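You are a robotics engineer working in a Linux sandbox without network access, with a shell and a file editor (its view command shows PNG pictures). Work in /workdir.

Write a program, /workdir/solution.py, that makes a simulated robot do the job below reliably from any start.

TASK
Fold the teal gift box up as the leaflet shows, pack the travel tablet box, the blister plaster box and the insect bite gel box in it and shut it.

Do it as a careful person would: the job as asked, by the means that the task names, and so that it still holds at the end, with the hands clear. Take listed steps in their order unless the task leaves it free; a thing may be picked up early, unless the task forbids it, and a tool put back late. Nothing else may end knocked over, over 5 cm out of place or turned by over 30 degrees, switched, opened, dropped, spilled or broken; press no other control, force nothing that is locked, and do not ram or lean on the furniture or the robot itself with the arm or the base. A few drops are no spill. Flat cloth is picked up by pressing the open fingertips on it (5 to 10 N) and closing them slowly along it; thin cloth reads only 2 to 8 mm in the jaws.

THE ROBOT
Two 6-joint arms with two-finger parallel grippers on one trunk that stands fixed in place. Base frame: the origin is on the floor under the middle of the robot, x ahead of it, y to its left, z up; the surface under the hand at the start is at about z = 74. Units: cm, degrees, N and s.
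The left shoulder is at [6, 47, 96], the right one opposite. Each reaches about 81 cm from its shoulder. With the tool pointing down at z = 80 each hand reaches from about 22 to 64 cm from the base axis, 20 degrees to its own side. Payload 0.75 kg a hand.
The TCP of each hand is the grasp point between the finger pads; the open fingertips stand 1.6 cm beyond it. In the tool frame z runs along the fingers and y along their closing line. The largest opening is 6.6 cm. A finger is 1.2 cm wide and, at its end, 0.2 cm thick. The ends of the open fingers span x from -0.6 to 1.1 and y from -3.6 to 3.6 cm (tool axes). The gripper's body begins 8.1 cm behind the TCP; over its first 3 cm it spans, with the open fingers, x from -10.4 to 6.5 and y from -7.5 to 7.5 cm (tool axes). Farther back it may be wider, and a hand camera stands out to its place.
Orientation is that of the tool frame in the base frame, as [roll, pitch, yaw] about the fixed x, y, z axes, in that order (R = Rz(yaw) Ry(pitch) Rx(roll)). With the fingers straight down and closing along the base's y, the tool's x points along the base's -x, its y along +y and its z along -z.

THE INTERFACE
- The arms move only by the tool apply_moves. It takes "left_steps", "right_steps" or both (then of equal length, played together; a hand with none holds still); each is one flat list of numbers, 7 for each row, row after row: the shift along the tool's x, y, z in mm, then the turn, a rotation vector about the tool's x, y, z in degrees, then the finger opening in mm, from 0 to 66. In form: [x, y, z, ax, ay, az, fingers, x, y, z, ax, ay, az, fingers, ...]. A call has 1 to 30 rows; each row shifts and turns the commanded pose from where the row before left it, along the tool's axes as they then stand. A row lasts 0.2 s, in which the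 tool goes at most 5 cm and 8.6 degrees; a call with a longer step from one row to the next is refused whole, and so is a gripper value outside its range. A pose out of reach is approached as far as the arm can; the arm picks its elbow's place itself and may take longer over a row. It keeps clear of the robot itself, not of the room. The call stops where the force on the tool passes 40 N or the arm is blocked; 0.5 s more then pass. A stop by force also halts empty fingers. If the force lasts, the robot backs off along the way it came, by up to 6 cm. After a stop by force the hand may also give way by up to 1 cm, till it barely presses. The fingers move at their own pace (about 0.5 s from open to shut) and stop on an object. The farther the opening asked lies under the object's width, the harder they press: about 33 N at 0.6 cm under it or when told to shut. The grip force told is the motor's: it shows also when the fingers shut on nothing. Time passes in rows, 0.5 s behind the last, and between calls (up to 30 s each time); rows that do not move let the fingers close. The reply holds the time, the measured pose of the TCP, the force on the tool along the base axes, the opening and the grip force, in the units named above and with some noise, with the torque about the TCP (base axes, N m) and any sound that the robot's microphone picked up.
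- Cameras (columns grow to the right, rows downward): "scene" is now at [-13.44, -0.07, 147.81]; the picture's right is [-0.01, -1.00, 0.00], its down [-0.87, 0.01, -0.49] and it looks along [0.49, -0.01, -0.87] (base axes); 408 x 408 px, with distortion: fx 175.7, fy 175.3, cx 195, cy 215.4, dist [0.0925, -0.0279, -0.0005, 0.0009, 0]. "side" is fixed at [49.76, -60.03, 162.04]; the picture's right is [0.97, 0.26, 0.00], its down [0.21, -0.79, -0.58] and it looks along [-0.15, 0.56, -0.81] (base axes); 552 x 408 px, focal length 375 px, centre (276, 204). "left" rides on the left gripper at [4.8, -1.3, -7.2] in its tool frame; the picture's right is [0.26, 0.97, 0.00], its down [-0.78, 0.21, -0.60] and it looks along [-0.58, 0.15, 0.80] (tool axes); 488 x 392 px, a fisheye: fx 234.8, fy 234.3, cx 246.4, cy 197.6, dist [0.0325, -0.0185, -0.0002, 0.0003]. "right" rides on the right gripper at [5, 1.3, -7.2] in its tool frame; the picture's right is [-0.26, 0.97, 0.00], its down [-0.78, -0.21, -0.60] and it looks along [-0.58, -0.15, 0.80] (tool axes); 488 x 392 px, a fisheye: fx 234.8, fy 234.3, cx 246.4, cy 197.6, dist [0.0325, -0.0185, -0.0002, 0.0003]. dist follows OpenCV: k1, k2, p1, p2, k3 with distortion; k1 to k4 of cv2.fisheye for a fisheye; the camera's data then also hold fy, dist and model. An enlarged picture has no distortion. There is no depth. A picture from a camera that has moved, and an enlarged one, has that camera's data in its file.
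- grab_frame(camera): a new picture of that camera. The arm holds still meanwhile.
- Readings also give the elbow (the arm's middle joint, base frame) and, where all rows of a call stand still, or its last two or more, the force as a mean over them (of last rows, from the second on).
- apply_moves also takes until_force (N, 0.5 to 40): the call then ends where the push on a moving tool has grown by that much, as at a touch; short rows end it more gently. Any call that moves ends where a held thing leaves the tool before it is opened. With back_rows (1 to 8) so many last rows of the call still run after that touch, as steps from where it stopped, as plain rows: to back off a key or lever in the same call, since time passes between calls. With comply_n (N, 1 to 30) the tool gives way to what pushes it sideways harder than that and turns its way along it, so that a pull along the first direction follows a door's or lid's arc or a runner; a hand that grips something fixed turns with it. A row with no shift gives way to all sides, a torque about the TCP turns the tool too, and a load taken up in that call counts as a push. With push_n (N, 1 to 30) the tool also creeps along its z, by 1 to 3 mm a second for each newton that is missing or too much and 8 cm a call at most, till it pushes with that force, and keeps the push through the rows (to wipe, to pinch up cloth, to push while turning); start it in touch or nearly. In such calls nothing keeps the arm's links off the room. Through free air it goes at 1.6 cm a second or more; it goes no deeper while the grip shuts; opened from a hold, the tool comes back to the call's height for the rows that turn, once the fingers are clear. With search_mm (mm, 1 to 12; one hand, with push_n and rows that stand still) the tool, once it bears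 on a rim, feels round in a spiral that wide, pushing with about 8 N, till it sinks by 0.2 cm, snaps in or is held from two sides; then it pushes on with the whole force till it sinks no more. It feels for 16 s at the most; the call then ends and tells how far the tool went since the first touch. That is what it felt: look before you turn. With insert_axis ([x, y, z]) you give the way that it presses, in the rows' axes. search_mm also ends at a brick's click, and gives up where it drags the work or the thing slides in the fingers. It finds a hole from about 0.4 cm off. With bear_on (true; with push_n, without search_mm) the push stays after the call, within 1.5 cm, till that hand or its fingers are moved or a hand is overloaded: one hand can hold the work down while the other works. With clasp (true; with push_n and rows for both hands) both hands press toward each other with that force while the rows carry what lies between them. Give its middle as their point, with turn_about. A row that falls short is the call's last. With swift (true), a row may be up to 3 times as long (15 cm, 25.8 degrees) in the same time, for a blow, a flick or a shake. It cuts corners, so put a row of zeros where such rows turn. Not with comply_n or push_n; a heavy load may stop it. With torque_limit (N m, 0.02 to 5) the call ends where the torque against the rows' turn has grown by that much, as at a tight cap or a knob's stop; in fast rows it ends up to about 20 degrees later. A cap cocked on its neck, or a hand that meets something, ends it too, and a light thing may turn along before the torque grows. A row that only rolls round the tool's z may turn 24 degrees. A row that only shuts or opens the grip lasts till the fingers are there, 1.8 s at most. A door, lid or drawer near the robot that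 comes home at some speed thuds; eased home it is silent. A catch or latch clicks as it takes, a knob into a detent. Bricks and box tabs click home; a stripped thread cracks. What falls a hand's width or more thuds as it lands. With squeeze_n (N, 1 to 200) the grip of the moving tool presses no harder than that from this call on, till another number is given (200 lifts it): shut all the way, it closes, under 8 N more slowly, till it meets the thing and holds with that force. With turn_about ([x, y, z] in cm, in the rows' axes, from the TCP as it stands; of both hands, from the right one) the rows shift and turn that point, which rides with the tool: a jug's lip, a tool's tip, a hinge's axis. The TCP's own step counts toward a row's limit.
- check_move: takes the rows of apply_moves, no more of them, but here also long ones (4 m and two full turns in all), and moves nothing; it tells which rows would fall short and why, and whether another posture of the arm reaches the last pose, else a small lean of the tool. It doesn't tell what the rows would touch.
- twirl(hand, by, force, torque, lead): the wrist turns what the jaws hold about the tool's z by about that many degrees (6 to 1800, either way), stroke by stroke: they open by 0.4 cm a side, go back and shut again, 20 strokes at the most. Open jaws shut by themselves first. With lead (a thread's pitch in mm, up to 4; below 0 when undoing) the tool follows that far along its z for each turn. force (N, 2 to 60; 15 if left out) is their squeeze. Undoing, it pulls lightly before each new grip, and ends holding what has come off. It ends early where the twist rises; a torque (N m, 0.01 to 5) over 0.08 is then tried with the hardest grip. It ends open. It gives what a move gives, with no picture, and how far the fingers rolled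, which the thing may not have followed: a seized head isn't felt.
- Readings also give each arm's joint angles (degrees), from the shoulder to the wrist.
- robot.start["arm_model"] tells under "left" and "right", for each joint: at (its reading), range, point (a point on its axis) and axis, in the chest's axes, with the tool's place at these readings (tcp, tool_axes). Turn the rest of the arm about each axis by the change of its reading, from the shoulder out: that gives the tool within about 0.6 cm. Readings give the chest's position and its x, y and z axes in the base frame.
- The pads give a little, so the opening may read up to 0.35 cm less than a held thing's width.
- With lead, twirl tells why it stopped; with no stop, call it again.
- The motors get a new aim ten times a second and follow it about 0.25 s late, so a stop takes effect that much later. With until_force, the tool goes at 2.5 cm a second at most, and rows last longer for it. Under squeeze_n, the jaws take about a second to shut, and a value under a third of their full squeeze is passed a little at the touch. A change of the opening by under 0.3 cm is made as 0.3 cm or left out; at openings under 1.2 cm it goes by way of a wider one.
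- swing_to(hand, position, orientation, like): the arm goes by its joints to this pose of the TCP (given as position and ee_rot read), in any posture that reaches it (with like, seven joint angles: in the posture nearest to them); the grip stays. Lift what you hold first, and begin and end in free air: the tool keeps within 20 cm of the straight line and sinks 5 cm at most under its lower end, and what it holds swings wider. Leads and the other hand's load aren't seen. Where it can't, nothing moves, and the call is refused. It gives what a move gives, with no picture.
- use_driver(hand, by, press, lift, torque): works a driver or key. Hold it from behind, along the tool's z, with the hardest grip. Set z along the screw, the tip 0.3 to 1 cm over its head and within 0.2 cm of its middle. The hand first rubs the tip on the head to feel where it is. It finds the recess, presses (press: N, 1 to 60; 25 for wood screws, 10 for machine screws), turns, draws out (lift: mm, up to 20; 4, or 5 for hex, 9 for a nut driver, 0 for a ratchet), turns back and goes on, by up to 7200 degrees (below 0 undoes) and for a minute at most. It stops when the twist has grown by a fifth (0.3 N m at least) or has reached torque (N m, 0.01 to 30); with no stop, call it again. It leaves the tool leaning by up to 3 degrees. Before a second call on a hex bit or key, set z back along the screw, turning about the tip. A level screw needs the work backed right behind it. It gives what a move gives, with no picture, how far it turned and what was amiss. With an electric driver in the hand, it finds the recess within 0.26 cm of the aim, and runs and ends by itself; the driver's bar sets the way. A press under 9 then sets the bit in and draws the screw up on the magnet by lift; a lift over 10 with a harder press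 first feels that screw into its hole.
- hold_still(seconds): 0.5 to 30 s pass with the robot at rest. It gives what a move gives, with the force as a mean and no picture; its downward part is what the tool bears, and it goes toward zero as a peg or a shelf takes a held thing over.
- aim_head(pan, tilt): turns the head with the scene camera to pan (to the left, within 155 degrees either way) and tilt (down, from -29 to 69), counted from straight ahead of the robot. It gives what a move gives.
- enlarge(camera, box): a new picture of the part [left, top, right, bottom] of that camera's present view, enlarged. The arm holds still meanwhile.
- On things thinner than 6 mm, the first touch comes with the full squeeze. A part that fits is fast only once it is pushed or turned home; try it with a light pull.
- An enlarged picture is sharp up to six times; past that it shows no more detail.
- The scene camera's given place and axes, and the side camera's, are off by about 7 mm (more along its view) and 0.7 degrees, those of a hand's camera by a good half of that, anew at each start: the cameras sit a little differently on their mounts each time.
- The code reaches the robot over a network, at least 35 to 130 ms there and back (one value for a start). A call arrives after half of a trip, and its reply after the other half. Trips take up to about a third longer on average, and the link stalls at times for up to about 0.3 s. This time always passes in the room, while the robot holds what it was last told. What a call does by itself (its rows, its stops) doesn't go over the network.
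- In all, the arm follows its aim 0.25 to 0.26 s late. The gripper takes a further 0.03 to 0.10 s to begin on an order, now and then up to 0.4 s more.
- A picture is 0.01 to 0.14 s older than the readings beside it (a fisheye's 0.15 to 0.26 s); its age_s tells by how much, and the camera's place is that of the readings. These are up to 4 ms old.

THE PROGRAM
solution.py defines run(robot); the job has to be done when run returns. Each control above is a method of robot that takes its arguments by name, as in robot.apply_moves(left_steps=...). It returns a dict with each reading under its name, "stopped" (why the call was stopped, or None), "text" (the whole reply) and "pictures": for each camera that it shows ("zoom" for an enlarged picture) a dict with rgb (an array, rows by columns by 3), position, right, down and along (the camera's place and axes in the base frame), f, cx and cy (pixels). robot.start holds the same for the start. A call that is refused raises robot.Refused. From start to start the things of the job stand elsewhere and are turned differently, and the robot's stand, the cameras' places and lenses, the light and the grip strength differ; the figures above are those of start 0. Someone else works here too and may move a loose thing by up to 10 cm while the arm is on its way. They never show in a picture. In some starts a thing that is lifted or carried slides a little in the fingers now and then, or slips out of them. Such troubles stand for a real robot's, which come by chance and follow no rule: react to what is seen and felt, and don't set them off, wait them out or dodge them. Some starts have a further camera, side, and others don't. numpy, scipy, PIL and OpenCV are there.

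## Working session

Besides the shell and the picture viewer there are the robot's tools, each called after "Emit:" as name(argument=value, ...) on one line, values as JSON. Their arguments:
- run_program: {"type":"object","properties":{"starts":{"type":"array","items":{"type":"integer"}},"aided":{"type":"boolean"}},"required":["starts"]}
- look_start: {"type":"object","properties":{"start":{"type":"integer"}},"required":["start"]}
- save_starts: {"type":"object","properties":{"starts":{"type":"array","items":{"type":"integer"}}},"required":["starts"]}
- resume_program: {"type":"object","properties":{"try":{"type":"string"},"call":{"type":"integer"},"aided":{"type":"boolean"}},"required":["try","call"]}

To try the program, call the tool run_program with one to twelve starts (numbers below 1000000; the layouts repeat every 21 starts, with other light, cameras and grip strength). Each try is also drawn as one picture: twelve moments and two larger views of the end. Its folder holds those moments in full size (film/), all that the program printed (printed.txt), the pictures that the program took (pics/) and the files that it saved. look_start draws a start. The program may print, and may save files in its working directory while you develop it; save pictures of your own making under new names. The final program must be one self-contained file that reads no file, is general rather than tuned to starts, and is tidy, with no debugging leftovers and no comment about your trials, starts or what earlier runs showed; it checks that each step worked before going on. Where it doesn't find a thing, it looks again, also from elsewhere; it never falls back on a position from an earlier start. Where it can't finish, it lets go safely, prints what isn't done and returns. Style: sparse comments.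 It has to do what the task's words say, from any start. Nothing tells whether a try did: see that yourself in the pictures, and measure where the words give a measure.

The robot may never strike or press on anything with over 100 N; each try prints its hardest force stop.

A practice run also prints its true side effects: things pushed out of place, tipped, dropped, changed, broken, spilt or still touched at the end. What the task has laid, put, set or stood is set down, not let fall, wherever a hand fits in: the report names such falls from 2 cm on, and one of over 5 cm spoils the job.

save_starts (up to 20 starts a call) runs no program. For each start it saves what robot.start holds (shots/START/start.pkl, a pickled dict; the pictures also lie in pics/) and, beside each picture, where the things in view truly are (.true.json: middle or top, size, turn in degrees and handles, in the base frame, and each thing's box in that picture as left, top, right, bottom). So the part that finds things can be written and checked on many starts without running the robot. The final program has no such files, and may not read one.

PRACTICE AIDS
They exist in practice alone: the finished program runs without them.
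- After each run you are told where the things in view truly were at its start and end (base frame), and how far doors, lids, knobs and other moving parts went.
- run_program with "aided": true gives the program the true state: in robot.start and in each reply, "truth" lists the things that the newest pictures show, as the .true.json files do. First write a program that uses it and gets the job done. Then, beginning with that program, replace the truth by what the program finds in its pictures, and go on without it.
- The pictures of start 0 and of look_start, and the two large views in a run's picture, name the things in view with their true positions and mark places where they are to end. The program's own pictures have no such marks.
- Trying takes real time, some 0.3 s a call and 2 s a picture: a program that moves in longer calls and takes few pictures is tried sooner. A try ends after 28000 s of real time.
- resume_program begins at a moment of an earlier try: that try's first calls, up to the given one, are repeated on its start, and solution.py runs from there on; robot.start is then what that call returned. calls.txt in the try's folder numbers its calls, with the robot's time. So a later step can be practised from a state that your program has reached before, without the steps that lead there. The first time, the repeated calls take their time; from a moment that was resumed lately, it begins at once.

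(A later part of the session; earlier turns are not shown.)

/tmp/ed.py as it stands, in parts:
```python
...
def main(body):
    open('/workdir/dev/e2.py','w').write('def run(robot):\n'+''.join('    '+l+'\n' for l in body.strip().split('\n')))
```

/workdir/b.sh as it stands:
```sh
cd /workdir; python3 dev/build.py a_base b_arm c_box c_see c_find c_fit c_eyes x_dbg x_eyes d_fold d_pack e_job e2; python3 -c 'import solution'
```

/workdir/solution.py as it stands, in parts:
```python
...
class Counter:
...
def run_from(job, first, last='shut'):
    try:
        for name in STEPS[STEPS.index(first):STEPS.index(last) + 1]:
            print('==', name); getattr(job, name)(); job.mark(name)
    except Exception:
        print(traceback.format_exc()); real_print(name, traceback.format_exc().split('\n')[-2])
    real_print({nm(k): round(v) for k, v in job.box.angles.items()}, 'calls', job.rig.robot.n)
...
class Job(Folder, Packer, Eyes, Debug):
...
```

```bash
cd /workdir && cat dev/e_job.py
```

```text
# ---------------------------------------------------------------- the job

SIDES = [('side', s) for s in (-1, 1)]
EARS = [('ear', s, e) for e in (1, -1) for s in (-1, 1)]


def beyond(outline, points):
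    return min(-cv2.pointPolygonTest(outline, p[:2].tolist(), True) for p in points)


class Job(Folder, Packer, Eyes, Debug):
    def __init__(self, robot):
        self.rig = Rig(robot)
        self.cartons = [Carton('travel tablet box', (8.5, 4.0, 1.8), -93),
                        Carton('blister plaster box', (9.0, 4.2, 1.7), -46),
                        Carton('insect bite gel box', (10.0, 3.0, 2.0), 131)]
        self.head_shift, self.head_turn = np.zeros(3), np.eye(3)
        self.holder = self.carrying = None
        self.pressed = self.parted = self.flush = False
        self.free, self.attempt = [], 0

    def until(self, done, step, what, tries=5, look=None):
        """Repeats a step until a fresh look shows that it has worked."""
        for self.attempt in range(tries):
            if done():
                return
            try:
                step()
                self.park(*self.idle())
            except Failed as trouble:
                self.note('STOP %s' % trouble)
                self.back_off()
            (look or self.look)()
        if not done():
            raise Failed(what)

    def idle(self):
        return [a for a in self.rig.arms.values() if a is not self.holder]

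    def back_off(self):
        """After a broken-off move: sets down what is carried, lets go and takes the free hands away."""
        if self.holder and not self.holder.aim.force.any():
            self.holder = None
        for attempt in range(4):
            try:
                if self.carrying and not attempt:
                    self.hover(*self.carrying, 8)
                    self.set_down(*self.carrying)
                self.carrying = None
                for arm in self.idle():
                    if arm.aim is not arm.park:
                        arm.aim = arm.pose().moved(width=min(arm.width + 1.2, 6.6))
                        self.rig.go(arm, arm.aim, arm.aim, arm.aim.moved(-1.5 * attempt * arm.aim.R[:, 2]), squeeze_n=200)
                return self.park(*self.idle())
            except Failed as trouble:
                self.note('STOP again %s' % trouble)
        raise Failed('getting the hands clear')

    def station(self, y):
        x = np.clip(self.table.edge + 8.9, 42, 44.5)
        return vec(x, self.box.flip * (y + np.sign(y) * 0.45 * (x - 42)), TABLE)

    def askew(self):
        return wrap(90 + 90 * self.box.flip - self.box.yaw)

    def secure(self, arm, v, lean, y):
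        """Has that hand hold the base down, at the place on the table where the next folds are made."""
        if self.holder is not arm:
            self.release()
            self.hold(arm, v, lean)
            self.holder = arm
        if np.linalg.norm(self.box.c - self.station(y)) > 2:
            self.slide(arm, self.station(y))
            self.look()
        if arm is self.back:
            self.square(self.front, -11, self.angle('front'))
        else:
            self.square(self.back, 19, self.angle('back'))
        self.rig.bear_down(arm, 20)
        self.note('held', arm)

    def square(self, arm, v, raised=0):
        if abs(self.askew()) > 5 and raised < 12:
            self.swivel(arm, v, self.askew())
            self.look()

    def release(self):
        if self.holder:
            self.holder = None
            self.park(*self.idle())
            self.look()

    def zone(self):
        """The part of the table that the blank and the hands sweep."""
        box = self.box
        goals = [box.placed(self.station(y), 90 + 90 * box.flip) for y in (-7, 3)]
        points = [b.at(u, v, 0) for b, m in zip([box] + goals, (0, 0.5, 4.5))
                  for u in (-13.5 - m / 2, 13.5 + m / 2) for v in (-18 - m, 31 + m)]
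        return cv2.convexHull(np.float32(points)[:, :2].copy())

    def free_spot(self, arm, carton, lean):
        others, zone = [c.c for c in self.cartons if c is not carton], self.zone()
        spots = sorted((vec(x, y, TABLE) for x in range(30, 66, 2) for y in range(-60, 61, 2)),
                       key=lambda p: np.linalg.norm(p - carton.c))
        for spot in spots:
            if (self.table.bears(spot, 7) and beyond(zone, carton.corners(spot, X)) > 2
                    and all(np.linalg.norm(spot - p) > 11.5 for p in others) and graspable(arm, spot, -X, lean)
                    and all(graspable(arm, spot + d, -X, LEAN) for d in (2 * X, -3 * X))):
                return spot
        raise Failed('there is no free place for the %s' % carton.name)

    def set_aside(self, carton):
        arm = self.nearer_arm(carton)
        grasp = self.grasp(arm, carton, (LEAN, 12, 2, 32))
        if not grasp:
            return self.draw_in(arm, carton)
        spot = self.free_spot(arm, carton, grasp[1])
        self.pick(arm, carton, *grasp)
        self.put(arm, carton, spot, -X, grasp[1], 4.5)

    def make_room(self):
        def out_of_way(carton):
            return beyond(self.zone(), carton.corners()) > 0.5 and self.grasp(self.nearer_arm(carton), carton, [LEAN])

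        for carton in self.cartons:
            self.find(carton)
        for carton in self.cartons:
            self.until(lambda: out_of_way(carton), lambda: self.set_aside(carton), 'moving the %s aside' % carton.name,
                       look=lambda: self.find(carton))

    def centre_blank(self):
        goal = self.box.placed(self.station(-7), 90 + 90 * self.box.flip)
        self.until(lambda: np.linalg.norm(self.box.c - goal.c) < 1.5 and abs(self.askew()) < 3,
                   lambda: self.drag(goal), 'centring the blank', 8)

    def angle(self, *hinge):
        return self.box.angles[hinge if len(hinge) > 1 else hinge[0]]

    def fold_sides(self):
        def fold(side):
            self.secure(self.front, -1.8, 42, -7)
            if self.angle('side', side) < 18:
                lifted = self.prise(self.back, self.side_crease(side, -0.5, 30), 4.8, *((30, 0.15) if side < 0 else (42, 0)))
                if lifted < 25:
                    return
                self.box = self.box.bent({('side', side): 0.55 * (lifted - 14)})
                self.park(self.back)
                self.look()
            self.push_side(self.back, side, max(self.angle('side', side), 7))

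        for side in (-1, 1):
            self.free = [('side', side), ('ear', side, -1), ('ear', side, 1)]
            self.until(lambda: self.angle('side', side) > 82, lambda: fold(side), 'folding a side up', 8,
                       self.look_over if side < 0 else self.look)

    def fold_ears(self):
        def fold(side, end):
            if end > 0:
                self.secure(self.front, -1.8, 42, -7)
            else:
                self.secure(self.back, 4, 42, 3)
            self.sweep_ear(self.back if end > 0 else self.front, side, end)

        for i, ear in enumerate(EARS):
            self.free = SIDES + EARS[i:]
            self.until(lambda: self.angle(ear) > 82, lambda: fold(*ear[1:]), 'folding an ear in')

    def fold_front(self):
        def fold():
            arm = self.front
            self.secure(self.back, 4, 42, 3)
            if stands() and not self.pressed:
                self.press_ridge(arm)
                self.pressed = True
                return
            self.pressed = False
            if sum(map(self.angle, ROLLED)) < 14 and self.prise(arm, self.front_crease(-13.15), 4.5, 50) < 40:
                return
            if stands():
                self.straddle_front(arm)
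            else:
                for side in (-1, 1):
                    if self.angle('side', side) < 83:
                        self.nudge(arm, side)
                self.roll_front(arm)
            self.seat_front(arm)

        def stands():
            return self.angle('front') > 80

        self.free = SIDES + list(ROLLED)
        self.until(lambda: stands() and self.pressed and ('click' in self.rig.heard or self.attempt > 6), fold,
                   'rolling the front wall into its slots', 10)
        self.box = self.box.bent(ROLLED | dict.fromkeys(SIDES + EARS, 89.5))

    def fold_back(self):
        def fold():
            self.secure(self.front, 1, 28, 3)
            if self.angle('flap') < 12 and self.angle('back') < 4:
                self.prise(self.back, self.back_crease(26.77), 3.9, 50, -0.05)
            else:
                self.swing_back(self.back)

        self.free = ['back', 'flap']
        self.until(lambda: self.angle('back') > 22, fold, 'folding the back wall up', 8)

    def fold_lid(self):
        def bend(hinge, angle, move, *side):
            def step():
                self.secure(self.front, 1, 28, 3)
                move(self.back, *side)

            self.until(lambda: self.angle(hinge) > angle, step, 'bending the wings and the flap of the lid')

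        for side in (-1, 1):
            bend(('wing', side), 50, self.twist_wing, side)
            bend(('wing', side), 90, self.crimp_wing, side)
        bend('flap', 36, self.twist_flap)
        self.release()

    def inside(self, carton):
        return np.all(np.abs((carton.corners() - self.box.at(0, 0.3, 0)) @ self.box.A)[:, :2] < (8, 7))

    def pack(self):
        def pack(carton, u):
            arm = self.nearer_arm(carton)
            grasp = self.grasp(arm, carton, [LEAN])
            if not grasp:
                return self.set_aside(carton)
            axis = self.box.dir(0, 1 if arm is self.back else -1, 0)
            self.pick(arm, carton, *grasp)
            self.put(arm, carton, self.box.at(u, 0.3, CARD), axis, LEAN, 17.5 if arm is self.back else 8)
            self.clear(arm, height=17)

        def look(carton):
            self.look()
            self.find(carton)
            self.cartons_seen(carton)

        for carton, u in zip(self.cartons, (3.3, -3.3, 0)):
            if not u:
                self.until(lambda: self.parted, lambda: self.spread(self.front, *self.cartons[:2]), 'making room in the box')
            self.find(carton)
            self.until(lambda: self.inside(carton), lambda: pack(carton, u), 'packing the ' + carton.name,
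                       look=lambda: look(carton))

    def shut(self):
        def lower():
            self.anchor(self.front)
            self.lower_lid()
            self.tuck_flap()
            self.flush = False

        def tucked():
            return self.angle('back') + self.angle('lid') > 165

        self.free = ['back', 'lid', 'flap']
        self.until(lambda: tucked() and self.flush, lambda: self.press_rim() if tucked() else lower(), 'shutting the lid', 6)
```

```bash
cd /workdir/dev && cat ed.py && cat > p_tmp.py <<'E'
from ed import *
main("job = Job(Counter(robot)); run_from(job,'setup')")
E
python3 p_tmp.py && cd .. && sh b.sh && tail -5 solution.py && cat lg.sh && df -h /workdir | tail -1 && nproc && du -sh runs
```

```text
def sub(p, a, b, n=1):
    p='/workdir/dev/'+p+'.py'; s=open(p).read()
    assert s.count(a)>=1, ('missing', a[:70])
    assert n==0 or s.count(a)==n, ('count', s.count(a), a[:70])
    open(p,'w').write(s.replace(a,b))
def between(p, a, b, new):
    p='/workdir/dev/'+p+'.py'; s=open(p).read()
    i=s.index(a); j=s.index(b,i) if b else len(s)
    open(p,'w').write(s[:i]+new+s[j:])
def main(body):
    open('/workdir/dev/e2.py','w').write('def run(robot):\n'+''.join('    '+l+'\n' for l in body.strip().split('\n')))
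        self.until(lambda: tucked() and self.flush, lambda: self.press_rim() if tucked() else lower(), 'shutting the lid', 6)


def run(robot):
    job = Job(Counter(robot)); run_from(job,'setup')
#!/bin/sh
# lg.sh run from [to]
sed -n "/== $2/,/== ${3:-XXXX}/p" /workdir/runs/$1/log.txt | sed -e 's/ box\[-\?0.[01] -\?0.[01] -\?0.[0-3]\]//' -e 's/stopped in row/row/' -e 's/the force on the tool passed.*/40N/' | grep -v '^ *[~^]\|^CHECK\|^Trace\|^look[0-9]* *$\|^    ' | cut -c1-170
/dev/vda        252G  3.6G   78G   5% /
2
2.1G	runs
```

Emit:
run_program(starts=[6,8,10,13,14,15,16,18,19,20,28,22], aided=true)

```text
start 6: the program ran to its end; ended at 1247 s after 590 calls; force stops 0; side effects: none; picture: runs/073_start6/film.png
truly, at the start (base frame, cm): teal gift box middle [38.4, 3.2, 74.1], turned 169.0 degrees; travel tablet box middle [64.1, 24.3, 74.9], turned 79.0 degrees; teal gift box inside top [38.4, 3.0, 74.3], turned 169.0 degrees; blister plaster box middle [49.1, 29.3, 74.8], turned 139.0 degrees; insect bite gel box middle [41.0, -32.7, 75.0], turned -138.0 degrees; teal gift box inner wall middle [41.4, 18.4, 74.1], turned to 0.0 degrees (shut 90.0, open 0.0); teal gift box lid middle [34.6, -16.0, 74.1], turned to -0.0 degrees (shut 90.0, open 0.0); teal gift box wall top middle [40.9, 15.8, 74.1], turned to -0.0 degrees (shut 90.0, open 0.0); teal gift box back wall middle [36.4, -6.7, 74.1], turned to -0.0 degrees (shut 90.0, open 0.0); teal gift box front wall middle [40.4, 13.1, 74.1], turned to -0.0 degrees (shut 90.0, open 0.0); teal gift box right lid wing middle [24.7, -14.4, 74.1], turned to 0.0 degrees (shut 90.0, open 0.0); teal gift box right front ear middle [29.6, 15.4, 74.1], turned to -0.0 degrees (shut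 90.0, open 0.0); teal gift box right back ear middle [25.6, -4.5, 74.1], turned to 0.0 degrees (shut 90.0, open 0.0); teal gift box lid flap middle [32.8, -25.0, 74.1], turned to 0.0 degrees (shut 90.0, open 0.0); teal gift box left lid wing middle [44.4, -18.3, 74.1], turned to 0.0 degrees (shut 90.0, open 0.0); teal gift box left back ear middle [47.3, -8.8, 74.1], turned to 0.0 degrees (shut 90.0, open 0.0)
truly, at the end (base frame, cm): teal gift box middle [41.7, 3.6, 74.1], turned 176.0 degrees; travel tablet box middle [36.8, 3.6, 75.2], turned 85.0 degrees; teal gift box inside top [41.6, 3.4, 74.3], turned 176.0 degrees; blister plaster box middle [46.1, 2.9, 75.1], turned 86.0 degrees; insect bite gel box middle [41.4, 3.4, 75.3], turned -94.0 degrees; teal gift box wall top middle [42.2, 10.9, 78.9], turned to 91.1 degrees (shut 90.0, open 0.0); teal gift box right front ear middle [36.4, 11.3, 76.6], turned to 89.6 degrees (shut 90.0, open 0.0); teal gift box front wall middle [42.2, 11.2, 76.6], turned to 89.5 degrees (shut 90.0, open 0.0); teal gift box inner wall middle [42.1, 10.6, 76.6], turned to 89.5 degrees (shut 90.0, open 0.0); teal gift box lid flap middle [42.1, 10.1, 77.0], turned to 85.5 degrees (shut 90.0, open 0.0); teal gift box left front ear middle [47.8, 10.5, 76.5], turned to 89.6 degrees (shut 90.0, open 0.0); teal gift box back wall middle [41.1, -4.2, 76.6], turned to 87.4 degrees (shut 90.0, open 0.0); camomile tea box middle [42.5, -84.5, 84.0], turned -90.0 degrees; teal gift box right side middle [33.0, 4.2, 76.6], turned to 89.3 degrees (shut 90.0, open 0.0); teal gift box right lid wing middle [33.6, 3.7, 77.1], turned to 94.2 degrees (shut 90.0, open 0.0); teal gift box lid middle [41.6, 2.9, 78.9], turned to 92.7 degrees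 (shut 90.0, open 0.0)
truly, parts that move: teal gift box inner wall turns from 90 (shut) to 0 (open) degrees: 0 at the start, 0 to 108.1 on the way, 89.5 at the end; teal gift box lid turns from 90 (shut) to 0 (open) degrees: -0 at the start, -6.9 to 92.7 on the way, 92.7 at the end; teal gift box wall top turns from 90 (shut) to 0 (open) degrees: -0 at the start, -0 to 97.5 on the way, 91.1 at the end; teal gift box back wall turns from 90 (shut) to 0 (open) degrees: -0 at the start, -0 to 90.6 on the way, 87.4 at the end; teal gift box front wall turns from 90 (shut) to 0 (open) degrees: -0 at the start, -0.1 to 90.8 on the way, 89.5 at the end; teal gift box right lid wing turns from 90 (shut) to 0 (open) degrees: 0 at the start, 0 to 172 on the way, 94.2 at the end; teal gift box right front ear turns from 90 (shut) to 0 (open) degrees: -0 at the start, -22 to 169.6 on the way, 89.6 at the end; teal gift box right back ear turns from 90 (shut) to 0 (open) degrees: 0 at the start, -22 to 162.7 on the way, 89.4 at the end
{'FW': 90, 'WT': 88, 'IW': 92, 'BW': 88, 'LID': 96, 'FL': 55, 's-': 90, 'e--': 90, 'e-+': 90, 'w-': 97, 's+': 90, 'e+-': 90, 'e++': 90, 'w+': 97} calls 590

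start 8: the program ran to its end; ended at 1018 s after 485 calls; force stops 0; side effects: none; picture: runs/073_start8/film.png
truly, at the start (base frame, cm): teal gift box middle [41.1, 15.3, 74.1], turned -174.0 degrees; travel tablet box middle [52.0, 39.9, 74.9], turned 135.0 degrees; teal gift box inside top [41.2, 15.1, 74.3], turned -174.0 degrees; blister plaster box middle [45.3, 52.2, 74.8], turned -141.0 degrees; insect bite gel box middle [39.3, -27.1, 75.0], turned -64.0 degrees; teal gift box right back ear middle [31.2, 4.2, 74.1], turned to 0.0 degrees (shut 90.0, open 0.0); teal gift box right lid wing middle [33.2, -5.6, 74.1], turned to 0.0 degrees (shut 90.0, open 0.0); teal gift box back wall middle [42.2, 5.2, 74.1], turned to -0.0 degrees (shut 90.0, open 0.0); teal gift box lid middle [43.2, -4.3, 74.1], turned to 0.0 degrees (shut 90.0, open 0.0); teal gift box right side middle [30.1, 14.1, 74.1], turned to 0.0 degrees (shut 90.0, open 0.0); teal gift box inner wall middle [39.5, 30.7, 74.1], turned to 0.0 degrees (shut 90.0, open 0.0); teal gift box wall top middle [39.8, 28.0, 74.1], turned to -0.0 degrees (shut 90.0, open 0.0); teal gift box front wall middle [40.1, 25.3, 74.1], turned to -0.0 degrees (shut 90.0, open 0.0); teal gift box lid flap middle [44.1, -13.3, 74.1], turned to 0.0 degrees (shut 90.0, open 0.0); teal gift box right front ear middle [29.1, 24.3, 74.1], turned to -0.0 degrees (shut 90.0, open 0.0); teal gift box left front ear middle [51.1, 26.6, 74.1], turned to -0.0 degrees (shut 90.0, open 0.0)
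truly, at the end (base frame, cm): teal gift box middle [41.8, 4.1, 74.1], turned 178.0 degrees; travel tablet box middle [37.0, 3.7, 75.2], turned 87.0 degrees; teal gift box inside top [41.8, 3.9, 74.3], turned 178.0 degrees; blister plaster box middle [46.3, 3.2, 75.1], turned 87.0 degrees; insect bite gel box middle [41.8, 3.6, 75.3], turned -93.0 degrees; camomile tea box middle [42.5, -74.5, 84.0], turned -90.0 degrees; camomile tea box middle [49.8, -74.5, 84.0], turned -90.0 degrees; teal gift box wall top middle [42.2, 11.4, 78.9], turned to 90.6 degrees (shut 90.0, open 0.0); teal gift box right front ear middle [36.4, 11.7, 76.6], turned to 89.6 degrees (shut 90.0, open 0.0); teal gift box front wall middle [42.2, 11.8, 76.6], turned to 89.4 degrees (shut 90.0, open 0.0); teal gift box inner wall middle [42.1, 11.1, 76.6], turned to 89.9 degrees (shut 90.0, open 0.0); teal gift box lid flap middle [42.1, 10.6, 77.0], turned to 85.5 degrees (shut 90.0, open 0.0); teal gift box left front ear middle [47.9, 11.2, 76.5], turned to 89.6 degrees (shut 90.0, open 0.0); teal gift box back wall middle [41.5, -3.7, 76.6], turned to 87.4 degrees (shut 90.0, open 0.0); teal gift box right side middle [33.2, 4.4, 76.6], turned to 89.2 degrees (shut 90.0, open 0.0); teal gift box right lid wing middle [33.7, 4.0, 77.1], turned to 93.5 degrees (shut 90.0, open 0.0)
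truly, parts that move: teal gift box right back ear turns from 90 (shut) to 0 (open) degrees: 0 at the start, -26.3 to 163.1 on the way, 89.4 at the end; teal gift box right lid wing turns from 90 (shut) to 0 (open) degrees: 0 at the start, 0 to 172 on the way, 93.5 at the end; teal gift box back wall turns from 90 (shut) to 0 (open) degrees: -0 at the start, -0 to 90.6 on the way, 87.4 at the end; teal gift box lid turns from 90 (shut) to 0 (open) degrees: 0 at the start, -11.4 to 92.7 on the way, 92.7 at the end; teal gift box right side turns from 90 (shut) to 0 (open) degrees: 0 at the start, 0 to 146.3 on the way, 89.2 at the end; teal gift box inner wall turns from 90 (shut) to 0 (open) degrees: 0 at the start, 0 to 109.2 on the way, 89.9 at the end; teal gift box wall top turns from 90 (shut) to 0 (open) degrees: -0 at the start, -0.1 to 97.4 on the way, 90.6 at the end; teal gift box front wall turns from 90 (shut) to 0 (open) degrees: -0 at the start, -0.1 to 90.5 on the way, 89.4 at the end
{'FW': 90, 'WT': 88, 'IW': 92, 'BW': 88, 'LID': 98, 'FL': 55, 's-': 90, 'e--': 90, 'e-+': 90, 'w-': 97, 's+': 90, 'e+-': 90, 'e++': 90, 'w+': 97} calls 485

start 10: the program ran to its end; ended at 1098 s after 531 calls; force stops 0; side effects: none; picture: runs/073_start10/film.png
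truly, at the start (base frame, cm): teal gift box middle [48.0, -17.0, 74.1], turned -4.0 degrees; travel tablet box middle [30.6, 6.5, 74.9], turned -72.0 degrees; teal gift box inside top [48.0, -16.9, 74.3], turned -4.0 degrees; blister plaster box middle [54.8, 25.5, 74.8], turned -36.0 degrees; insect bite gel box middle [42.1, -48.4, 75.0], turned -82.0 degrees; teal gift box inner wall middle [47.0, -32.5, 74.1], turned to 0.0 degrees (shut 90.0, open 0.0); teal gift box wall top middle [47.2, -29.8, 74.1], turned to -0.0 degrees (shut 90.0, open 0.0); teal gift box front wall middle [47.3, -27.1, 74.1], turned to -0.0 degrees (shut 90.0, open 0.0); teal gift box left front ear middle [36.3, -26.5, 74.1], turned to -0.0 degrees (shut 90.0, open 0.0); teal gift box right front ear middle [58.4, -28.0, 74.1], turned to -0.0 degrees (shut 90.0, open 0.0); teal gift box left side middle [37.0, -16.3, 74.1], turned to 0.0 degrees (shut 90.0, open 0.0); teal gift box right side middle [59.1, -17.8, 74.1], turned to 0.0 degrees (shut 90.0, open 0.0); teal gift box left lid wing middle [39.3, 3.5, 74.1], turned to 0.0 degrees (shut 90.0, open 0.0); teal gift box left back ear middle [37.7, -6.3, 74.1], turned to 0.0 degrees (shut 90.0, open 0.0); teal gift box back wall middle [48.7, -7.0, 74.1], turned to -0.0 degrees (shut 90.0, open 0.0); teal gift box lid middle [49.3, 2.5, 74.1], turned to 0.0 degrees (shut 90.0, open 0.0)
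truly, at the end (base frame, cm): teal gift box middle [42.3, -3.4, 74.1], turned 1.0 degrees; travel tablet box middle [37.4, -2.9, 75.2], turned -89.0 degrees; teal gift box inside top [42.3, -3.2, 74.3], turned 1.0 degrees; blister plaster box middle [46.6, -2.8, 75.1], turned -88.0 degrees; insect bite gel box middle [41.9, -3.1, 75.3], turned 92.0 degrees; teal gift box wall top middle [42.4, -10.7, 78.9], turned to 91.6 degrees (shut 90.0, open 0.0); teal gift box left front ear middle [36.7, -10.8, 76.6], turned to 89.6 degrees (shut 90.0, open 0.0); teal gift box front wall middle [42.4, -11.1, 76.6], turned to 89.4 degrees (shut 90.0, open 0.0); teal gift box inner wall middle [42.4, -10.4, 76.6], turned to 88.9 degrees (shut 90.0, open 0.0); teal gift box lid flap middle [42.4, -9.9, 76.9], turned to 85.3 degrees (shut 90.0, open 0.0); teal gift box right front ear middle [48.2, -10.6, 76.6], turned to 89.6 degrees (shut 90.0, open 0.0); teal gift box back wall middle [42.1, 4.4, 76.6], turned to 87.4 degrees (shut 90.0, open 0.0); teal gift box left back ear middle [36.2, 3.9, 76.6], turned to 89.4 degrees (shut 90.0, open 0.0); teal gift box left side middle [33.6, -3.5, 76.6], turned to 89.3 degrees (shut 90.0, open 0.0); teal gift box lid middle [42.3, -2.7, 78.9], turned to 92.9 degrees (shut 90.0, open 0.0)
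truly, parts that move: teal gift box inner wall turns from 90 (shut) to 0 (open) degrees: 0 at the start, 0 to 106.6 on the way, 88.9 at the end; teal gift box wall top turns from 90 (shut) to 0 (open) degrees: -0 at the start, -0 to 96.6 on the way, 91.6 at the end; teal gift box front wall turns from 90 (shut) to 0 (open) degrees: -0 at the start, -0.1 to 90.6 on the way, 89.4 at the end; teal gift box left front ear turns from 90 (shut) to 0 (open) degrees: -0 at the start, -22.8 to 171.4 on the way, 89.6 at the end; teal gift box right front ear turns from 90 (shut) to 0 (open) degrees: -0 at the start, -43.8 to 165.7 on the way, 89.6 at the end; teal gift box left side turns from 90 (shut) to 0 (open) degrees: 0 at the start, 0 to 144.6 on the way, 89.3 at the end; teal gift box right side turns from 90 (shut) to 0 (open) degrees: 0 at the start, 0 to 151 on the way, 89.3 at the end; teal gift box left lid wing turns from 90 (shut) to 0 (open) degrees: 0 at the start, 0 to 172 on the way, 94 at the end
{'FW': 90, 'WT': 88, 'IW': 92, 'BW': 88, 'LID': 98, 'FL': 56, 's-': 90, 'e--': 90, 'e-+': 90, 'w-': 97, 's+': 90, 'e+-': 90, 'e++': 90, 'w+': 97} calls 531

start 13: the program ran to its end; ended at 1189 s after 570 calls; force stops 0; side effects: none; picture: runs/073_start13/film.png
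truly, at the start (base frame, cm): teal gift box middle [37.7, 20.9, 74.1], turned 162.0 degrees; travel tablet box middle [40.9, 53.3, 74.9], turned -116.0 degrees; teal gift box inside top [37.7, 20.8, 74.3], turned 162.0 degrees; blister plaster box middle [54.4, 43.7, 74.8], turned -75.0 degrees; insect bite gel box middle [42.6, -26.7, 75.0], turned -46.0 degrees; teal gift box lid middle [31.7, 2.2, 74.1], turned to -0.0 degrees (shut 90.0, open 0.0); teal gift box right lid wing middle [22.1, 5.0, 74.1], turned to 0.0 degrees (shut 90.0, open 0.0); teal gift box lid flap middle [29.0, -6.4, 74.1], turned to 0.0 degrees (shut 90.0, open 0.0); teal gift box back wall middle [34.7, 11.3, 74.1], turned to -0.0 degrees (shut 90.0, open 0.0); teal gift box left lid wing middle [41.2, -1.1, 74.1], turned to 0.0 degrees (shut 90.0, open 0.0); teal gift box right back ear middle [24.1, 14.8, 74.1], turned to 0.0 degrees (shut 90.0, open 0.0); teal gift box inner wall middle [42.4, 35.7, 74.1], turned to -0.0 degrees (shut 90.0, open 0.0); teal gift box wall top middle [41.6, 33.1, 74.1], turned to -0.0 degrees (shut 90.0, open 0.0); teal gift box left back ear middle [45.2, 8.0, 74.1], turned to 0.0 degrees (shut 90.0, open 0.0); teal gift box right front ear middle [30.3, 34.1, 74.1], turned to -0.0 degrees (shut 90.0, open 0.0); teal gift box front wall middle [40.8, 30.5, 74.1], turned to -0.0 degrees (shut 90.0, open 0.0)
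truly, at the end (base frame, cm): teal gift box middle [41.9, 3.0, 74.1], turned 175.0 degrees; travel tablet box middle [37.0, 3.3, 75.2], turned 83.0 degrees; teal gift box inside top [41.8, 2.9, 74.3], turned 175.0 degrees; blister plaster box middle [46.4, 2.0, 75.1], turned -97.0 degrees; insect bite gel box middle [41.6, 2.7, 75.3], turned 84.0 degrees; zinc capsule box middle [41.9, -74.1, 111.0], turned -90.0 degrees; camomile tea box middle [42.5, -74.5, 84.0], turned -90.0 degrees; camomile tea box middle [49.8, -74.5, 84.0], turned -90.0 degrees; teal gift box wall top middle [42.6, 10.4, 79.0], turned to 90.3 degrees (shut 90.0, open 0.0); teal gift box right front ear middle [36.8, 10.9, 76.6], turned to 89.6 degrees (shut 90.0, open 0.0); teal gift box front wall middle [42.6, 10.7, 76.6], turned to 89.4 degrees (shut 90.0, open 0.0); teal gift box inner wall middle [42.5, 10.0, 76.6], turned to 89.2 degrees (shut 90.0, open 0.0); teal gift box lid flap middle [42.5, 9.6, 77.0], turned to 86.6 degrees (shut 90.0, open 0.0); teal gift box back wall middle [41.1, -4.7, 76.6], turned to 87.4 degrees (shut 90.0, open 0.0); teal gift box right side middle [33.2, 3.9, 76.6], turned to 89.2 degrees (shut 90.0, open 0.0); teal gift box right lid wing middle [33.8, 3.4, 77.1], turned to 93.8 degrees (shut 90.0, open 0.0)
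truly, parts that move: teal gift box lid turns from 90 (shut) to 0 (open) degrees: -0 at the start, -12.8 to 92.7 on the way, 92.7 at the end; teal gift box right lid wing turns from 90 (shut) to 0 (open) degrees: 0 at the start, 0 to 172 on the way, 93.8 at the end; teal gift box lid flap turns from 90 (shut) to 0 (open) degrees: 0 at the start, -27.2 to 105.6 on the way, 86.6 at the end; teal gift box back wall turns from 90 (shut) to 0 (open) degrees: -0 at the start, -0 to 90.6 on the way, 87.4 at the end; teal gift box left lid wing turns from 90 (shut) to 0 (open) degrees: 0 at the start, 0 to 172 on the way, 94.2 at the end; teal gift box right back ear turns from 90 (shut) to 0 (open) degrees: 0 at the start, -25.3 to 163.8 on the way, 89.4 at the end; teal gift box inner wall turns from 90 (shut) to 0 (open) degrees: -0 at the start, -0 to 107.7 on the way, 89.2 at the end; teal gift box wall top turns from 90 (shut) to 0 (open) degrees: -0 at the start, -0.3 to 97 on the way, 90.3 at the end
{'FW': 90, 'WT': 88, 'IW': 92, 'BW': 88, 'LID': 95, 'FL': 57, 's-': 90, 'e--': 90, 'e-+': 90, 'w-': 97, 's+': 90, 'e+-': 90, 'e++': 90, 'w+': 97} calls 570

start 14: the program ran to its end; ended at 1143 s after 545 calls; force stops 0; side effects: none; picture: runs/073_start14/film.png
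truly, at the start (base frame, cm): teal gift box middle [47.8, -6.8, 74.1], turned -168.0 degrees; travel tablet box middle [38.5, 18.0, 74.9], turned 108.0 degrees; teal gift box inside top [47.8, -7.0, 74.3], turned -168.0 degrees; blister plaster box middle [63.7, 19.7, 74.8], turned -22.0 degrees; insect bite gel box middle [36.0, -43.1, 75.0], turned 122.0 degrees; teal gift box right back ear middle [39.1, -18.9, 74.1], turned to 0.0 degrees (shut 90.0, open 0.0); teal gift box right lid wing middle [42.1, -28.4, 74.1], turned to 0.0 degrees (shut 90.0, open 0.0); teal gift box back wall middle [49.9, -16.7, 74.1], turned to -0.0 degrees (shut 90.0, open 0.0); teal gift box lid middle [51.8, -26.0, 74.1], turned to 0.0 degrees (shut 90.0, open 0.0); teal gift box right side middle [37.0, -9.1, 74.1], turned to 0.0 degrees (shut 90.0, open 0.0); teal gift box lid flap middle [53.7, -34.9, 74.1], turned to 0.0 degrees (shut 90.0, open 0.0); teal gift box right front ear middle [34.9, 1.0, 74.1], turned to -0.0 degrees (shut 90.0, open 0.0); teal gift box inner wall middle [44.6, 8.4, 74.1], turned to 0.0 degrees (shut 90.0, open 0.0); teal gift box wall top middle [45.2, 5.7, 74.1], turned to -0.0 degrees (shut 90.0, open 0.0); teal gift box left lid wing middle [61.7, -24.3, 74.1], turned to 0.0 degrees (shut 90.0, open 0.0); teal gift box left back ear middle [60.7, -14.3, 74.1], turned to 0.0 degrees (shut 90.0, open 0.0)
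truly, at the end (base frame, cm): teal gift box middle [41.9, 2.9, 74.1], turned 179.0 degrees; travel tablet box middle [37.1, 2.6, 75.2], turned 87.0 degrees; teal gift box inside top [41.9, 2.7, 74.3], turned 179.0 degrees; blister plaster box middle [46.6, 2.5, 75.1], turned -92.0 degrees; insect bite gel box middle [41.8, 2.5, 75.3], turned -92.0 degrees; face cream pot middle [42.7, 71.7, 110.9], turned -81.0 degrees; teal gift box wall top middle [42.1, 10.2, 78.9], turned to 92.0 degrees (shut 90.0, open 0.0); teal gift box right front ear middle [36.4, 10.3, 76.6], turned to 89.6 degrees (shut 90.0, open 0.0); teal gift box front wall middle [42.1, 10.5, 76.6], turned to 89.5 degrees (shut 90.0, open 0.0); teal gift box inner wall middle [42.1, 9.9, 76.6], turned to 88.5 degrees (shut 90.0, open 0.0); teal gift box lid flap middle [42.1, 9.4, 76.7], turned to 84.5 degrees (shut 90.0, open 0.0); teal gift box left front ear middle [47.8, 10.1, 76.5], turned to 89.6 degrees (shut 90.0, open 0.0); teal gift box back wall middle [41.7, -4.9, 76.6], turned to 87.5 degrees (shut 90.0, open 0.0); teal gift box right back ear middle [35.8, -4.3, 76.6], turned to 89.4 degrees (shut 90.0, open 0.0)
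truly, parts that move: teal gift box right back ear turns from 90 (shut) to 0 (open) degrees: 0 at the start, -29.9 to 163.4 on the way, 89.4 at the end; teal gift box right lid wing turns from 90 (shut) to 0 (open) degrees: 0 at the start, 0 to 172 on the way, 94.7 at the end; teal gift box back wall turns from 90 (shut) to 0 (open) degrees: -0 at the start, -0 to 90.5 on the way, 87.5 at the end; teal gift box lid turns from 90 (shut) to 0 (open) degrees: 0 at the start, -9.7 to 93.7 on the way, 93.7 at the end; teal gift box right side turns from 90 (shut) to 0 (open) degrees: 0 at the start, 0 to 147.5 on the way, 89.4 at the end; teal gift box lid flap turns from 90 (shut) to 0 (open) degrees: 0 at the start, -26.7 to 104.7 on the way, 84.5 at the end; teal gift box right front ear turns from 90 (shut) to 0 (open) degrees: -0 at the start, -29.9 to 168.1 on the way, 89.6 at the end; teal gift box inner wall turns from 90 (shut) to 0 (open) degrees: 0 at the start, 0 to 109.6 on the way, 88.5 at the end
{'FW': 90, 'WT': 88, 'IW': 92, 'BW': 89, 'LID': 94, 'FL': 59, 's-': 90, 'e--': 90, 'e-+': 90, 'w-': 97, 's+': 90, 'e+-': 90, 'e++': 90, 'w+': 97} calls 545

start 15: the program ran to its end; ended at 1133 s after 550 calls; force stops 0; side effects: none; picture: runs/073_start15/film.png
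truly, at the start (base frame, cm): teal gift box middle [47.9, -13.2, 74.1], turned -163.0 degrees; travel tablet box middle [33.3, 10.5, 74.9], turned 92.0 degrees; teal gift box inside top [48.0, -13.4, 74.3], turned -163.0 degrees; blister plaster box middle [44.5, 22.5, 74.8], turned -127.0 degrees; insect bite gel box middle [44.5, -48.8, 75.0], turned -83.0 degrees; teal gift box right side middle [37.4, -16.5, 74.1], turned to 0.0 degrees (shut 90.0, open 0.0); teal gift box right front ear middle [34.3, -6.8, 74.1], turned to -0.0 degrees (shut 90.0, open 0.0); teal gift box right back ear middle [40.4, -26.1, 74.1], turned to 0.0 degrees (shut 90.0, open 0.0); teal gift box inner wall middle [43.3, 1.6, 74.1], turned to 0.0 degrees (shut 90.0, open 0.0); teal gift box wall top middle [44.1, -1.0, 74.1], turned to -0.0 degrees (shut 90.0, open 0.0); teal gift box front wall middle [44.9, -3.6, 74.1], turned to -0.0 degrees (shut 90.0, open 0.0); teal gift box back wall middle [50.9, -22.9, 74.1], turned to -0.0 degrees (shut 90.0, open 0.0); teal gift box right lid wing middle [44.3, -35.3, 74.1], turned to 0.0 degrees (shut 90.0, open 0.0); teal gift box lid middle [53.8, -32.0, 74.1], turned to 0.0 degrees (shut 90.0, open 0.0); teal gift box left front ear middle [55.4, -0.2, 74.1], turned to -0.0 degrees (shut 90.0, open 0.0); teal gift box left side middle [58.5, -10.0, 74.1], turned to 0.0 degrees (shut 90.0, open 0.0)
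truly, at the end (base frame, cm): teal gift box middle [41.8, 2.7, 74.1], turned 178.0 degrees; travel tablet box middle [36.9, 1.6, 75.2], turned 87.0 degrees; teal gift box inside top [41.8, 2.6, 74.3], turned 178.0 degrees; blister plaster box middle [46.2, 1.2, 75.1], turned 87.0 degrees; insect bite gel box middle [41.6, 2.3, 75.3], turned 88.0 degrees; teal gift box wall top middle [42.1, 10.1, 78.9], turned to 92.2 degrees (shut 90.0, open 0.0); teal gift box right front ear middle [36.4, 10.3, 76.6], turned to 89.6 degrees (shut 90.0, open 0.0); teal gift box front wall middle [42.2, 10.4, 76.6], turned to 89.5 degrees (shut 90.0, open 0.0); teal gift box inner wall middle [42.1, 9.8, 76.6], turned to 88.3 degrees (shut 90.0, open 0.0); teal gift box lid flap middle [42.1, 9.3, 76.7], turned to 84.7 degrees (shut 90.0, open 0.0); teal gift box left front ear middle [47.9, 9.8, 76.6], turned to 89.6 degrees (shut 90.0, open 0.0); teal gift box lid middle [41.8, 2.0, 78.8], turned to 93.6 degrees (shut 90.0, open 0.0); teal gift box right side middle [33.2, 3.1, 76.6], turned to 89.4 degrees (shut 90.0, open 0.0); teal gift box right lid wing middle [33.8, 2.7, 77.0], turned to 94.5 degrees (shut 90.0, open 0.0); teal gift box left lid wing middle [49.8, 2.0, 77.0], turned to 95.6 degrees (shut 90.0, open 0.0); teal gift box left side middle [50.5, 2.4, 76.6], turned to 89.4 degrees (shut 90.0, open 0.0)
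truly, parts that move: teal gift box right side turns from 90 (shut) to 0 (open) degrees: 0 at the start, 0 to 147.8 on the way, 89.4 at the end; teal gift box right front ear turns from 90 (shut) to 0 (open) degrees: -0 at the start, -31.3 to 169.2 on the way, 89.6 at the end; teal gift box right back ear turns from 90 (shut) to 0 (open) degrees: 0 at the start, -31.2 to 163.9 on the way, 89.4 at the end; teal gift box inner wall turns from 90 (shut) to 0 (open) degrees: 0 at the start, -0.1 to 108.4 on the way, 88.3 at the end; teal gift box wall top turns from 90 (shut) to 0 (open) degrees: -0 at the start, -0 to 97.5 on the way, 92.2 at the end; teal gift box front wall turns from 90 (shut) to 0 (open) degrees: -0 at the start, -0.1 to 90.5 on the way, 89.5 at the end; teal gift box back wall turns from 90 (shut) to 0 (open) degrees: -0 at the start, -0 to 90.6 on the way, 87.2 at the end; teal gift box right lid wing turns from 90 (shut) to 0 (open) degrees: 0 at the start, 0 to 172 on the way, 94.5 at the end
{'FW': 90, 'WT': 88, 'IW': 92, 'BW': 88, 'LID': 96, 'FL': 57, 's-': 90, 'e--': 90, 'e-+': 90, 'w-': 97, 's+': 90, 'e+-': 90, 'e++': 90, 'w+': 97} calls 550

start 16: the program ran to its end; ended at 70 s after 52 calls; force stops 0; side effects: none; picture: runs/073_start16/film.png
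truly, at the start (base frame, cm): teal gift box middle [45.5, -2.2, 74.1], turned -179.0 degrees; travel tablet box middle [44.4, 32.6, 74.9], turned -141.0 degrees; teal gift box inside top [45.5, -2.3, 74.3], turned -179.0 degrees; blister plaster box middle [69.4, 16.2, 74.8], turned -66.0 degrees; insect bite gel box middle [60.0, -39.3, 75.0], turned -90.0 degrees; teal gift box inner wall middle [45.2, 13.3, 74.1], turned to 0.0 degrees (shut 90.0, open 0.0); teal gift box wall top middle [45.3, 10.6, 74.1], turned to -0.0 degrees (shut 90.0, open 0.0); teal gift box right front ear middle [34.3, 7.9, 74.1], turned to -0.0 degrees (shut 90.0, open 0.0); teal gift box front wall middle [45.3, 7.9, 74.1], turned to -0.0 degrees (shut 90.0, open 0.0); teal gift box right side middle [34.4, -2.4, 74.1], turned to -0.0 degrees (shut 90.0, open 0.0); teal gift box left front ear middle [56.4, 8.3, 74.1], turned to -0.0 degrees (shut 90.0, open 0.0); teal gift box left side middle [56.6, -2.0, 74.1], turned to 0.0 degrees (shut 90.0, open 0.0); teal gift box right back ear middle [34.6, -12.4, 74.1], turned to 0.0 degrees (shut 90.0, open 0.0); teal gift box back wall middle [45.7, -12.2, 74.1], turned to -0.0 degrees (shut 90.0, open 0.0); teal gift box right lid wing middle [35.8, -22.3, 74.1], turned to 0.0 degrees (shut 90.0, open 0.0); teal gift box left back ear middle [56.7, -12.0, 74.1], turned to 0.0 degrees (shut 90.0, open 0.0)
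truly, at the end (base frame, cm): teal gift box middle [45.5, -2.2, 74.1], turned -179.0 degrees; travel tablet box middle [44.4, 32.6, 74.9], turned -141.0 degrees; teal gift box inside top [45.5, -2.3, 74.3], turned -179.0 degrees; blister plaster box middle [69.4, 16.2, 74.8], turned -66.0 degrees; insect bite gel box middle [60.0, -39.3, 75.0], turned -90.0 degrees; teal gift box lid flap middle [46.0, -30.9, 74.1], turned to 0.0 degrees (shut 90.0, open 0.0); teal gift box right lid wing middle [35.8, -22.3, 74.1], turned to 0.0 degrees (shut 90.0, open 0.0); teal gift box lid middle [45.8, -21.8, 74.1], turned to 0.0 degrees (shut 90.0, open 0.0); face cream pot middle [52.7, 71.7, 110.9], turned -81.0 degrees; teal gift box left lid wing middle [55.9, -21.9, 74.1], turned to 0.0 degrees (shut 90.0, open 0.0); teal gift box right back ear middle [34.6, -12.4, 74.1], turned to 0.0 degrees (shut 90.0, open 0.0); teal gift box inner wall middle [45.2, 13.3, 74.1], turned to 0.0 degrees (shut 90.0, open 0.0); teal gift box back wall middle [45.7, -12.2, 74.1], turned to -0.0 degrees (shut 90.0, open 0.0); teal gift box wall top middle [45.3, 10.6, 74.1], turned to -0.0 degrees (shut 90.0, open 0.0); teal gift box right front ear middle [34.3, 7.9, 74.1], turned to -0.0 degrees (shut 90.0, open 0.0); teal gift box front wall middle [45.3, 7.9, 74.1], turned to -0.0 degrees (shut 90.0, open 0.0)
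truly, parts that move: teal gift box inner wall turns from 90 (shut) to 0 (open) degrees: 0 at the start, 0 to 0 on the way, 0 at the end; teal gift box wall top turns from 90 (shut) to 0 (open) degrees: -0 at the start, -0 to -0 on the way, -0 at the end; teal gift box right front ear turns from 90 (shut) to 0 (open) degrees: -0 at the start, -0 to -0 on the way, -0 at the end; teal gift box front wall turns from 90 (shut) to 0 (open) degrees: -0 at the start, -0 to -0 on the way, -0 at the end; teal gift box right side turns from 90 (shut) to 0 (open) degrees: -0 at the start, -0 to -0 on the way, -0 at the end; teal gift box left front ear turns from 90 (shut) to 0 (open) degrees: -0 at the start, -0 to -0 on the way, -0 at the end; teal gift box left side turns from 90 (shut) to 0 (open) degrees: 0 at the start, 0 to 0 on the way, 0 at the end; teal gift box right back ear turns from 90 (shut) to 0 (open) degrees: 0 at the start, 0 to 0 on the way, 0 at the end
make_room <run_path>.Failed: moving the blister plaster box aside
{'FW': 0, 'WT': 0, 'IW': 0, 'BW': 0, 'LID': 0, 'FL': 0, 's-': 0, 'e--': 0, 'e-+': 0, 'w-': 0, 's+': 0, 'e+-': 0, 'e++': 0, 'w+': 0} calls 52

start 18: the program ran to its end; ended at 1077 s after 527 calls; force stops 0; side effects: none; picture: runs/073_start18/film.png
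truly, at the start (base frame, cm): teal gift box middle [48.9, 2.5, 74.1], turned 162.0 degrees; travel tablet box middle [44.8, 34.2, 74.9], turned 46.0 degrees; teal gift box inside top [48.8, 2.3, 74.3], turned 162.0 degrees; blister plaster box middle [40.8, 21.6, 74.8], turned 18.0 degrees; insect bite gel box middle [52.7, -42.9, 75.0], turned -141.0 degrees; teal gift box right lid wing middle [33.1, -13.3, 74.1], turned to 0.0 degrees (shut 90.0, open 0.0); teal gift box right front ear middle [41.6, 15.7, 74.1], turned to -0.0 degrees (shut 90.0, open 0.0); teal gift box right back ear middle [35.3, -3.6, 74.1], turned to 0.0 degrees (shut 90.0, open 0.0); teal gift box lid middle [42.7, -16.2, 74.1], turned to 0.0 degrees (shut 90.0, open 0.0); teal gift box back wall middle [45.7, -7.1, 74.1], turned to -0.0 degrees (shut 90.0, open 0.0); teal gift box right side middle [38.4, 6.0, 74.1], turned to 0.0 degrees (shut 90.0, open 0.0); teal gift box front wall middle [52.0, 12.1, 74.1], turned to -0.0 degrees (shut 90.0, open 0.0); teal gift box wall top middle [52.9, 14.7, 74.1], turned to -0.0 degrees (shut 90.0, open 0.0); teal gift box inner wall middle [53.7, 17.2, 74.1], turned to 0.0 degrees (shut 90.0, open 0.0); teal gift box lid flap middle [39.9, -24.8, 74.1], turned to 0.0 degrees (shut 90.0, open 0.0); teal gift box left lid wing middle [52.2, -19.6, 74.1], turned to 0.0 degrees (shut 90.0, open 0.0)
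truly, at the end (base frame, cm): teal gift box middle [42.2, 2.4, 74.1], turned 175.0 degrees; travel tablet box middle [37.5, 2.7, 75.2], turned -97.0 degrees; teal gift box inside top [42.1, 2.2, 74.3], turned 175.0 degrees; blister plaster box middle [46.7, 1.7, 75.1], turned -96.0 degrees; insect bite gel box middle [42.0, 2.5, 75.3], turned -95.0 degrees; teal gift box wall top middle [42.9, 9.7, 78.9], turned to 91.1 degrees (shut 90.0, open 0.0); teal gift box right front ear middle [37.1, 10.2, 76.6], turned to 89.6 degrees (shut 90.0, open 0.0); teal gift box front wall middle [42.9, 10.0, 76.6], turned to 89.5 degrees (shut 90.0, open 0.0); teal gift box inner wall middle [42.8, 9.4, 76.6], turned to 89.4 degrees (shut 90.0, open 0.0); teal gift box lid flap middle [42.8, 8.9, 77.0], turned to 85.5 degrees (shut 90.0, open 0.0); teal gift box left front ear middle [48.6, 9.2, 76.6], turned to 89.6 degrees (shut 90.0, open 0.0); teal gift box back wall middle [41.4, -5.3, 76.6], turned to 87.4 degrees (shut 90.0, open 0.0); teal gift box right back ear middle [35.5, -4.4, 76.6], turned to 89.4 degrees (shut 90.0, open 0.0); teal gift box left back ear middle [47.4, -5.5, 76.6], turned to 89.4 degrees (shut 90.0, open 0.0); teal gift box right side middle [33.5, 3.2, 76.6], turned to 89.3 degrees (shut 90.0, open 0.0)
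truly, parts that move: teal gift box right lid wing turns from 90 (shut) to 0 (open) degrees: 0 at the start, 0 to 172 on the way, 94 at the end; teal gift box right front ear turns from 90 (shut) to 0 (open) degrees: -0 at the start, -19.6 to 170.7 on the way, 89.6 at the end; teal gift box right back ear turns from 90 (shut) to 0 (open) degrees: 0 at the start, -19.6 to 165.4 on the way, 89.4 at the end; teal gift box lid turns from 90 (shut) to 0 (open) degrees: 0 at the start, -16.4 to 92.7 on the way, 92.7 at the end; teal gift box back wall turns from 90 (shut) to 0 (open) degrees: -0 at the start, -0 to 90.5 on the way, 87.4 at the end; teal gift box right side turns from 90 (shut) to 0 (open) degrees: 0 at the start, 0 to 143.4 on the way, 89.3 at the end; teal gift box front wall turns from 90 (shut) to 0 (open) degrees: -0 at the start, -0.1 to 90.7 on the way, 89.5 at the end; teal gift box wall top turns from 90 (shut) to 0 (open) degrees: -0 at the start, -0 to 97.2 on the way, 91.1 at the end
{'FW': 90, 'WT': 88, 'IW': 92, 'BW': 88, 'LID': 94, 'FL': 62, 's-': 90, 'e--': 90, 'e-+': 90, 'w-': 97, 's+': 90, 'e+-': 90, 'e++': 90, 'w+': 97} calls 527

start 19: the program ran to its end; ended at 766 s after 366 calls; force stops 0; side effects: travel box is still touched; picture: runs/073_start19/film.png
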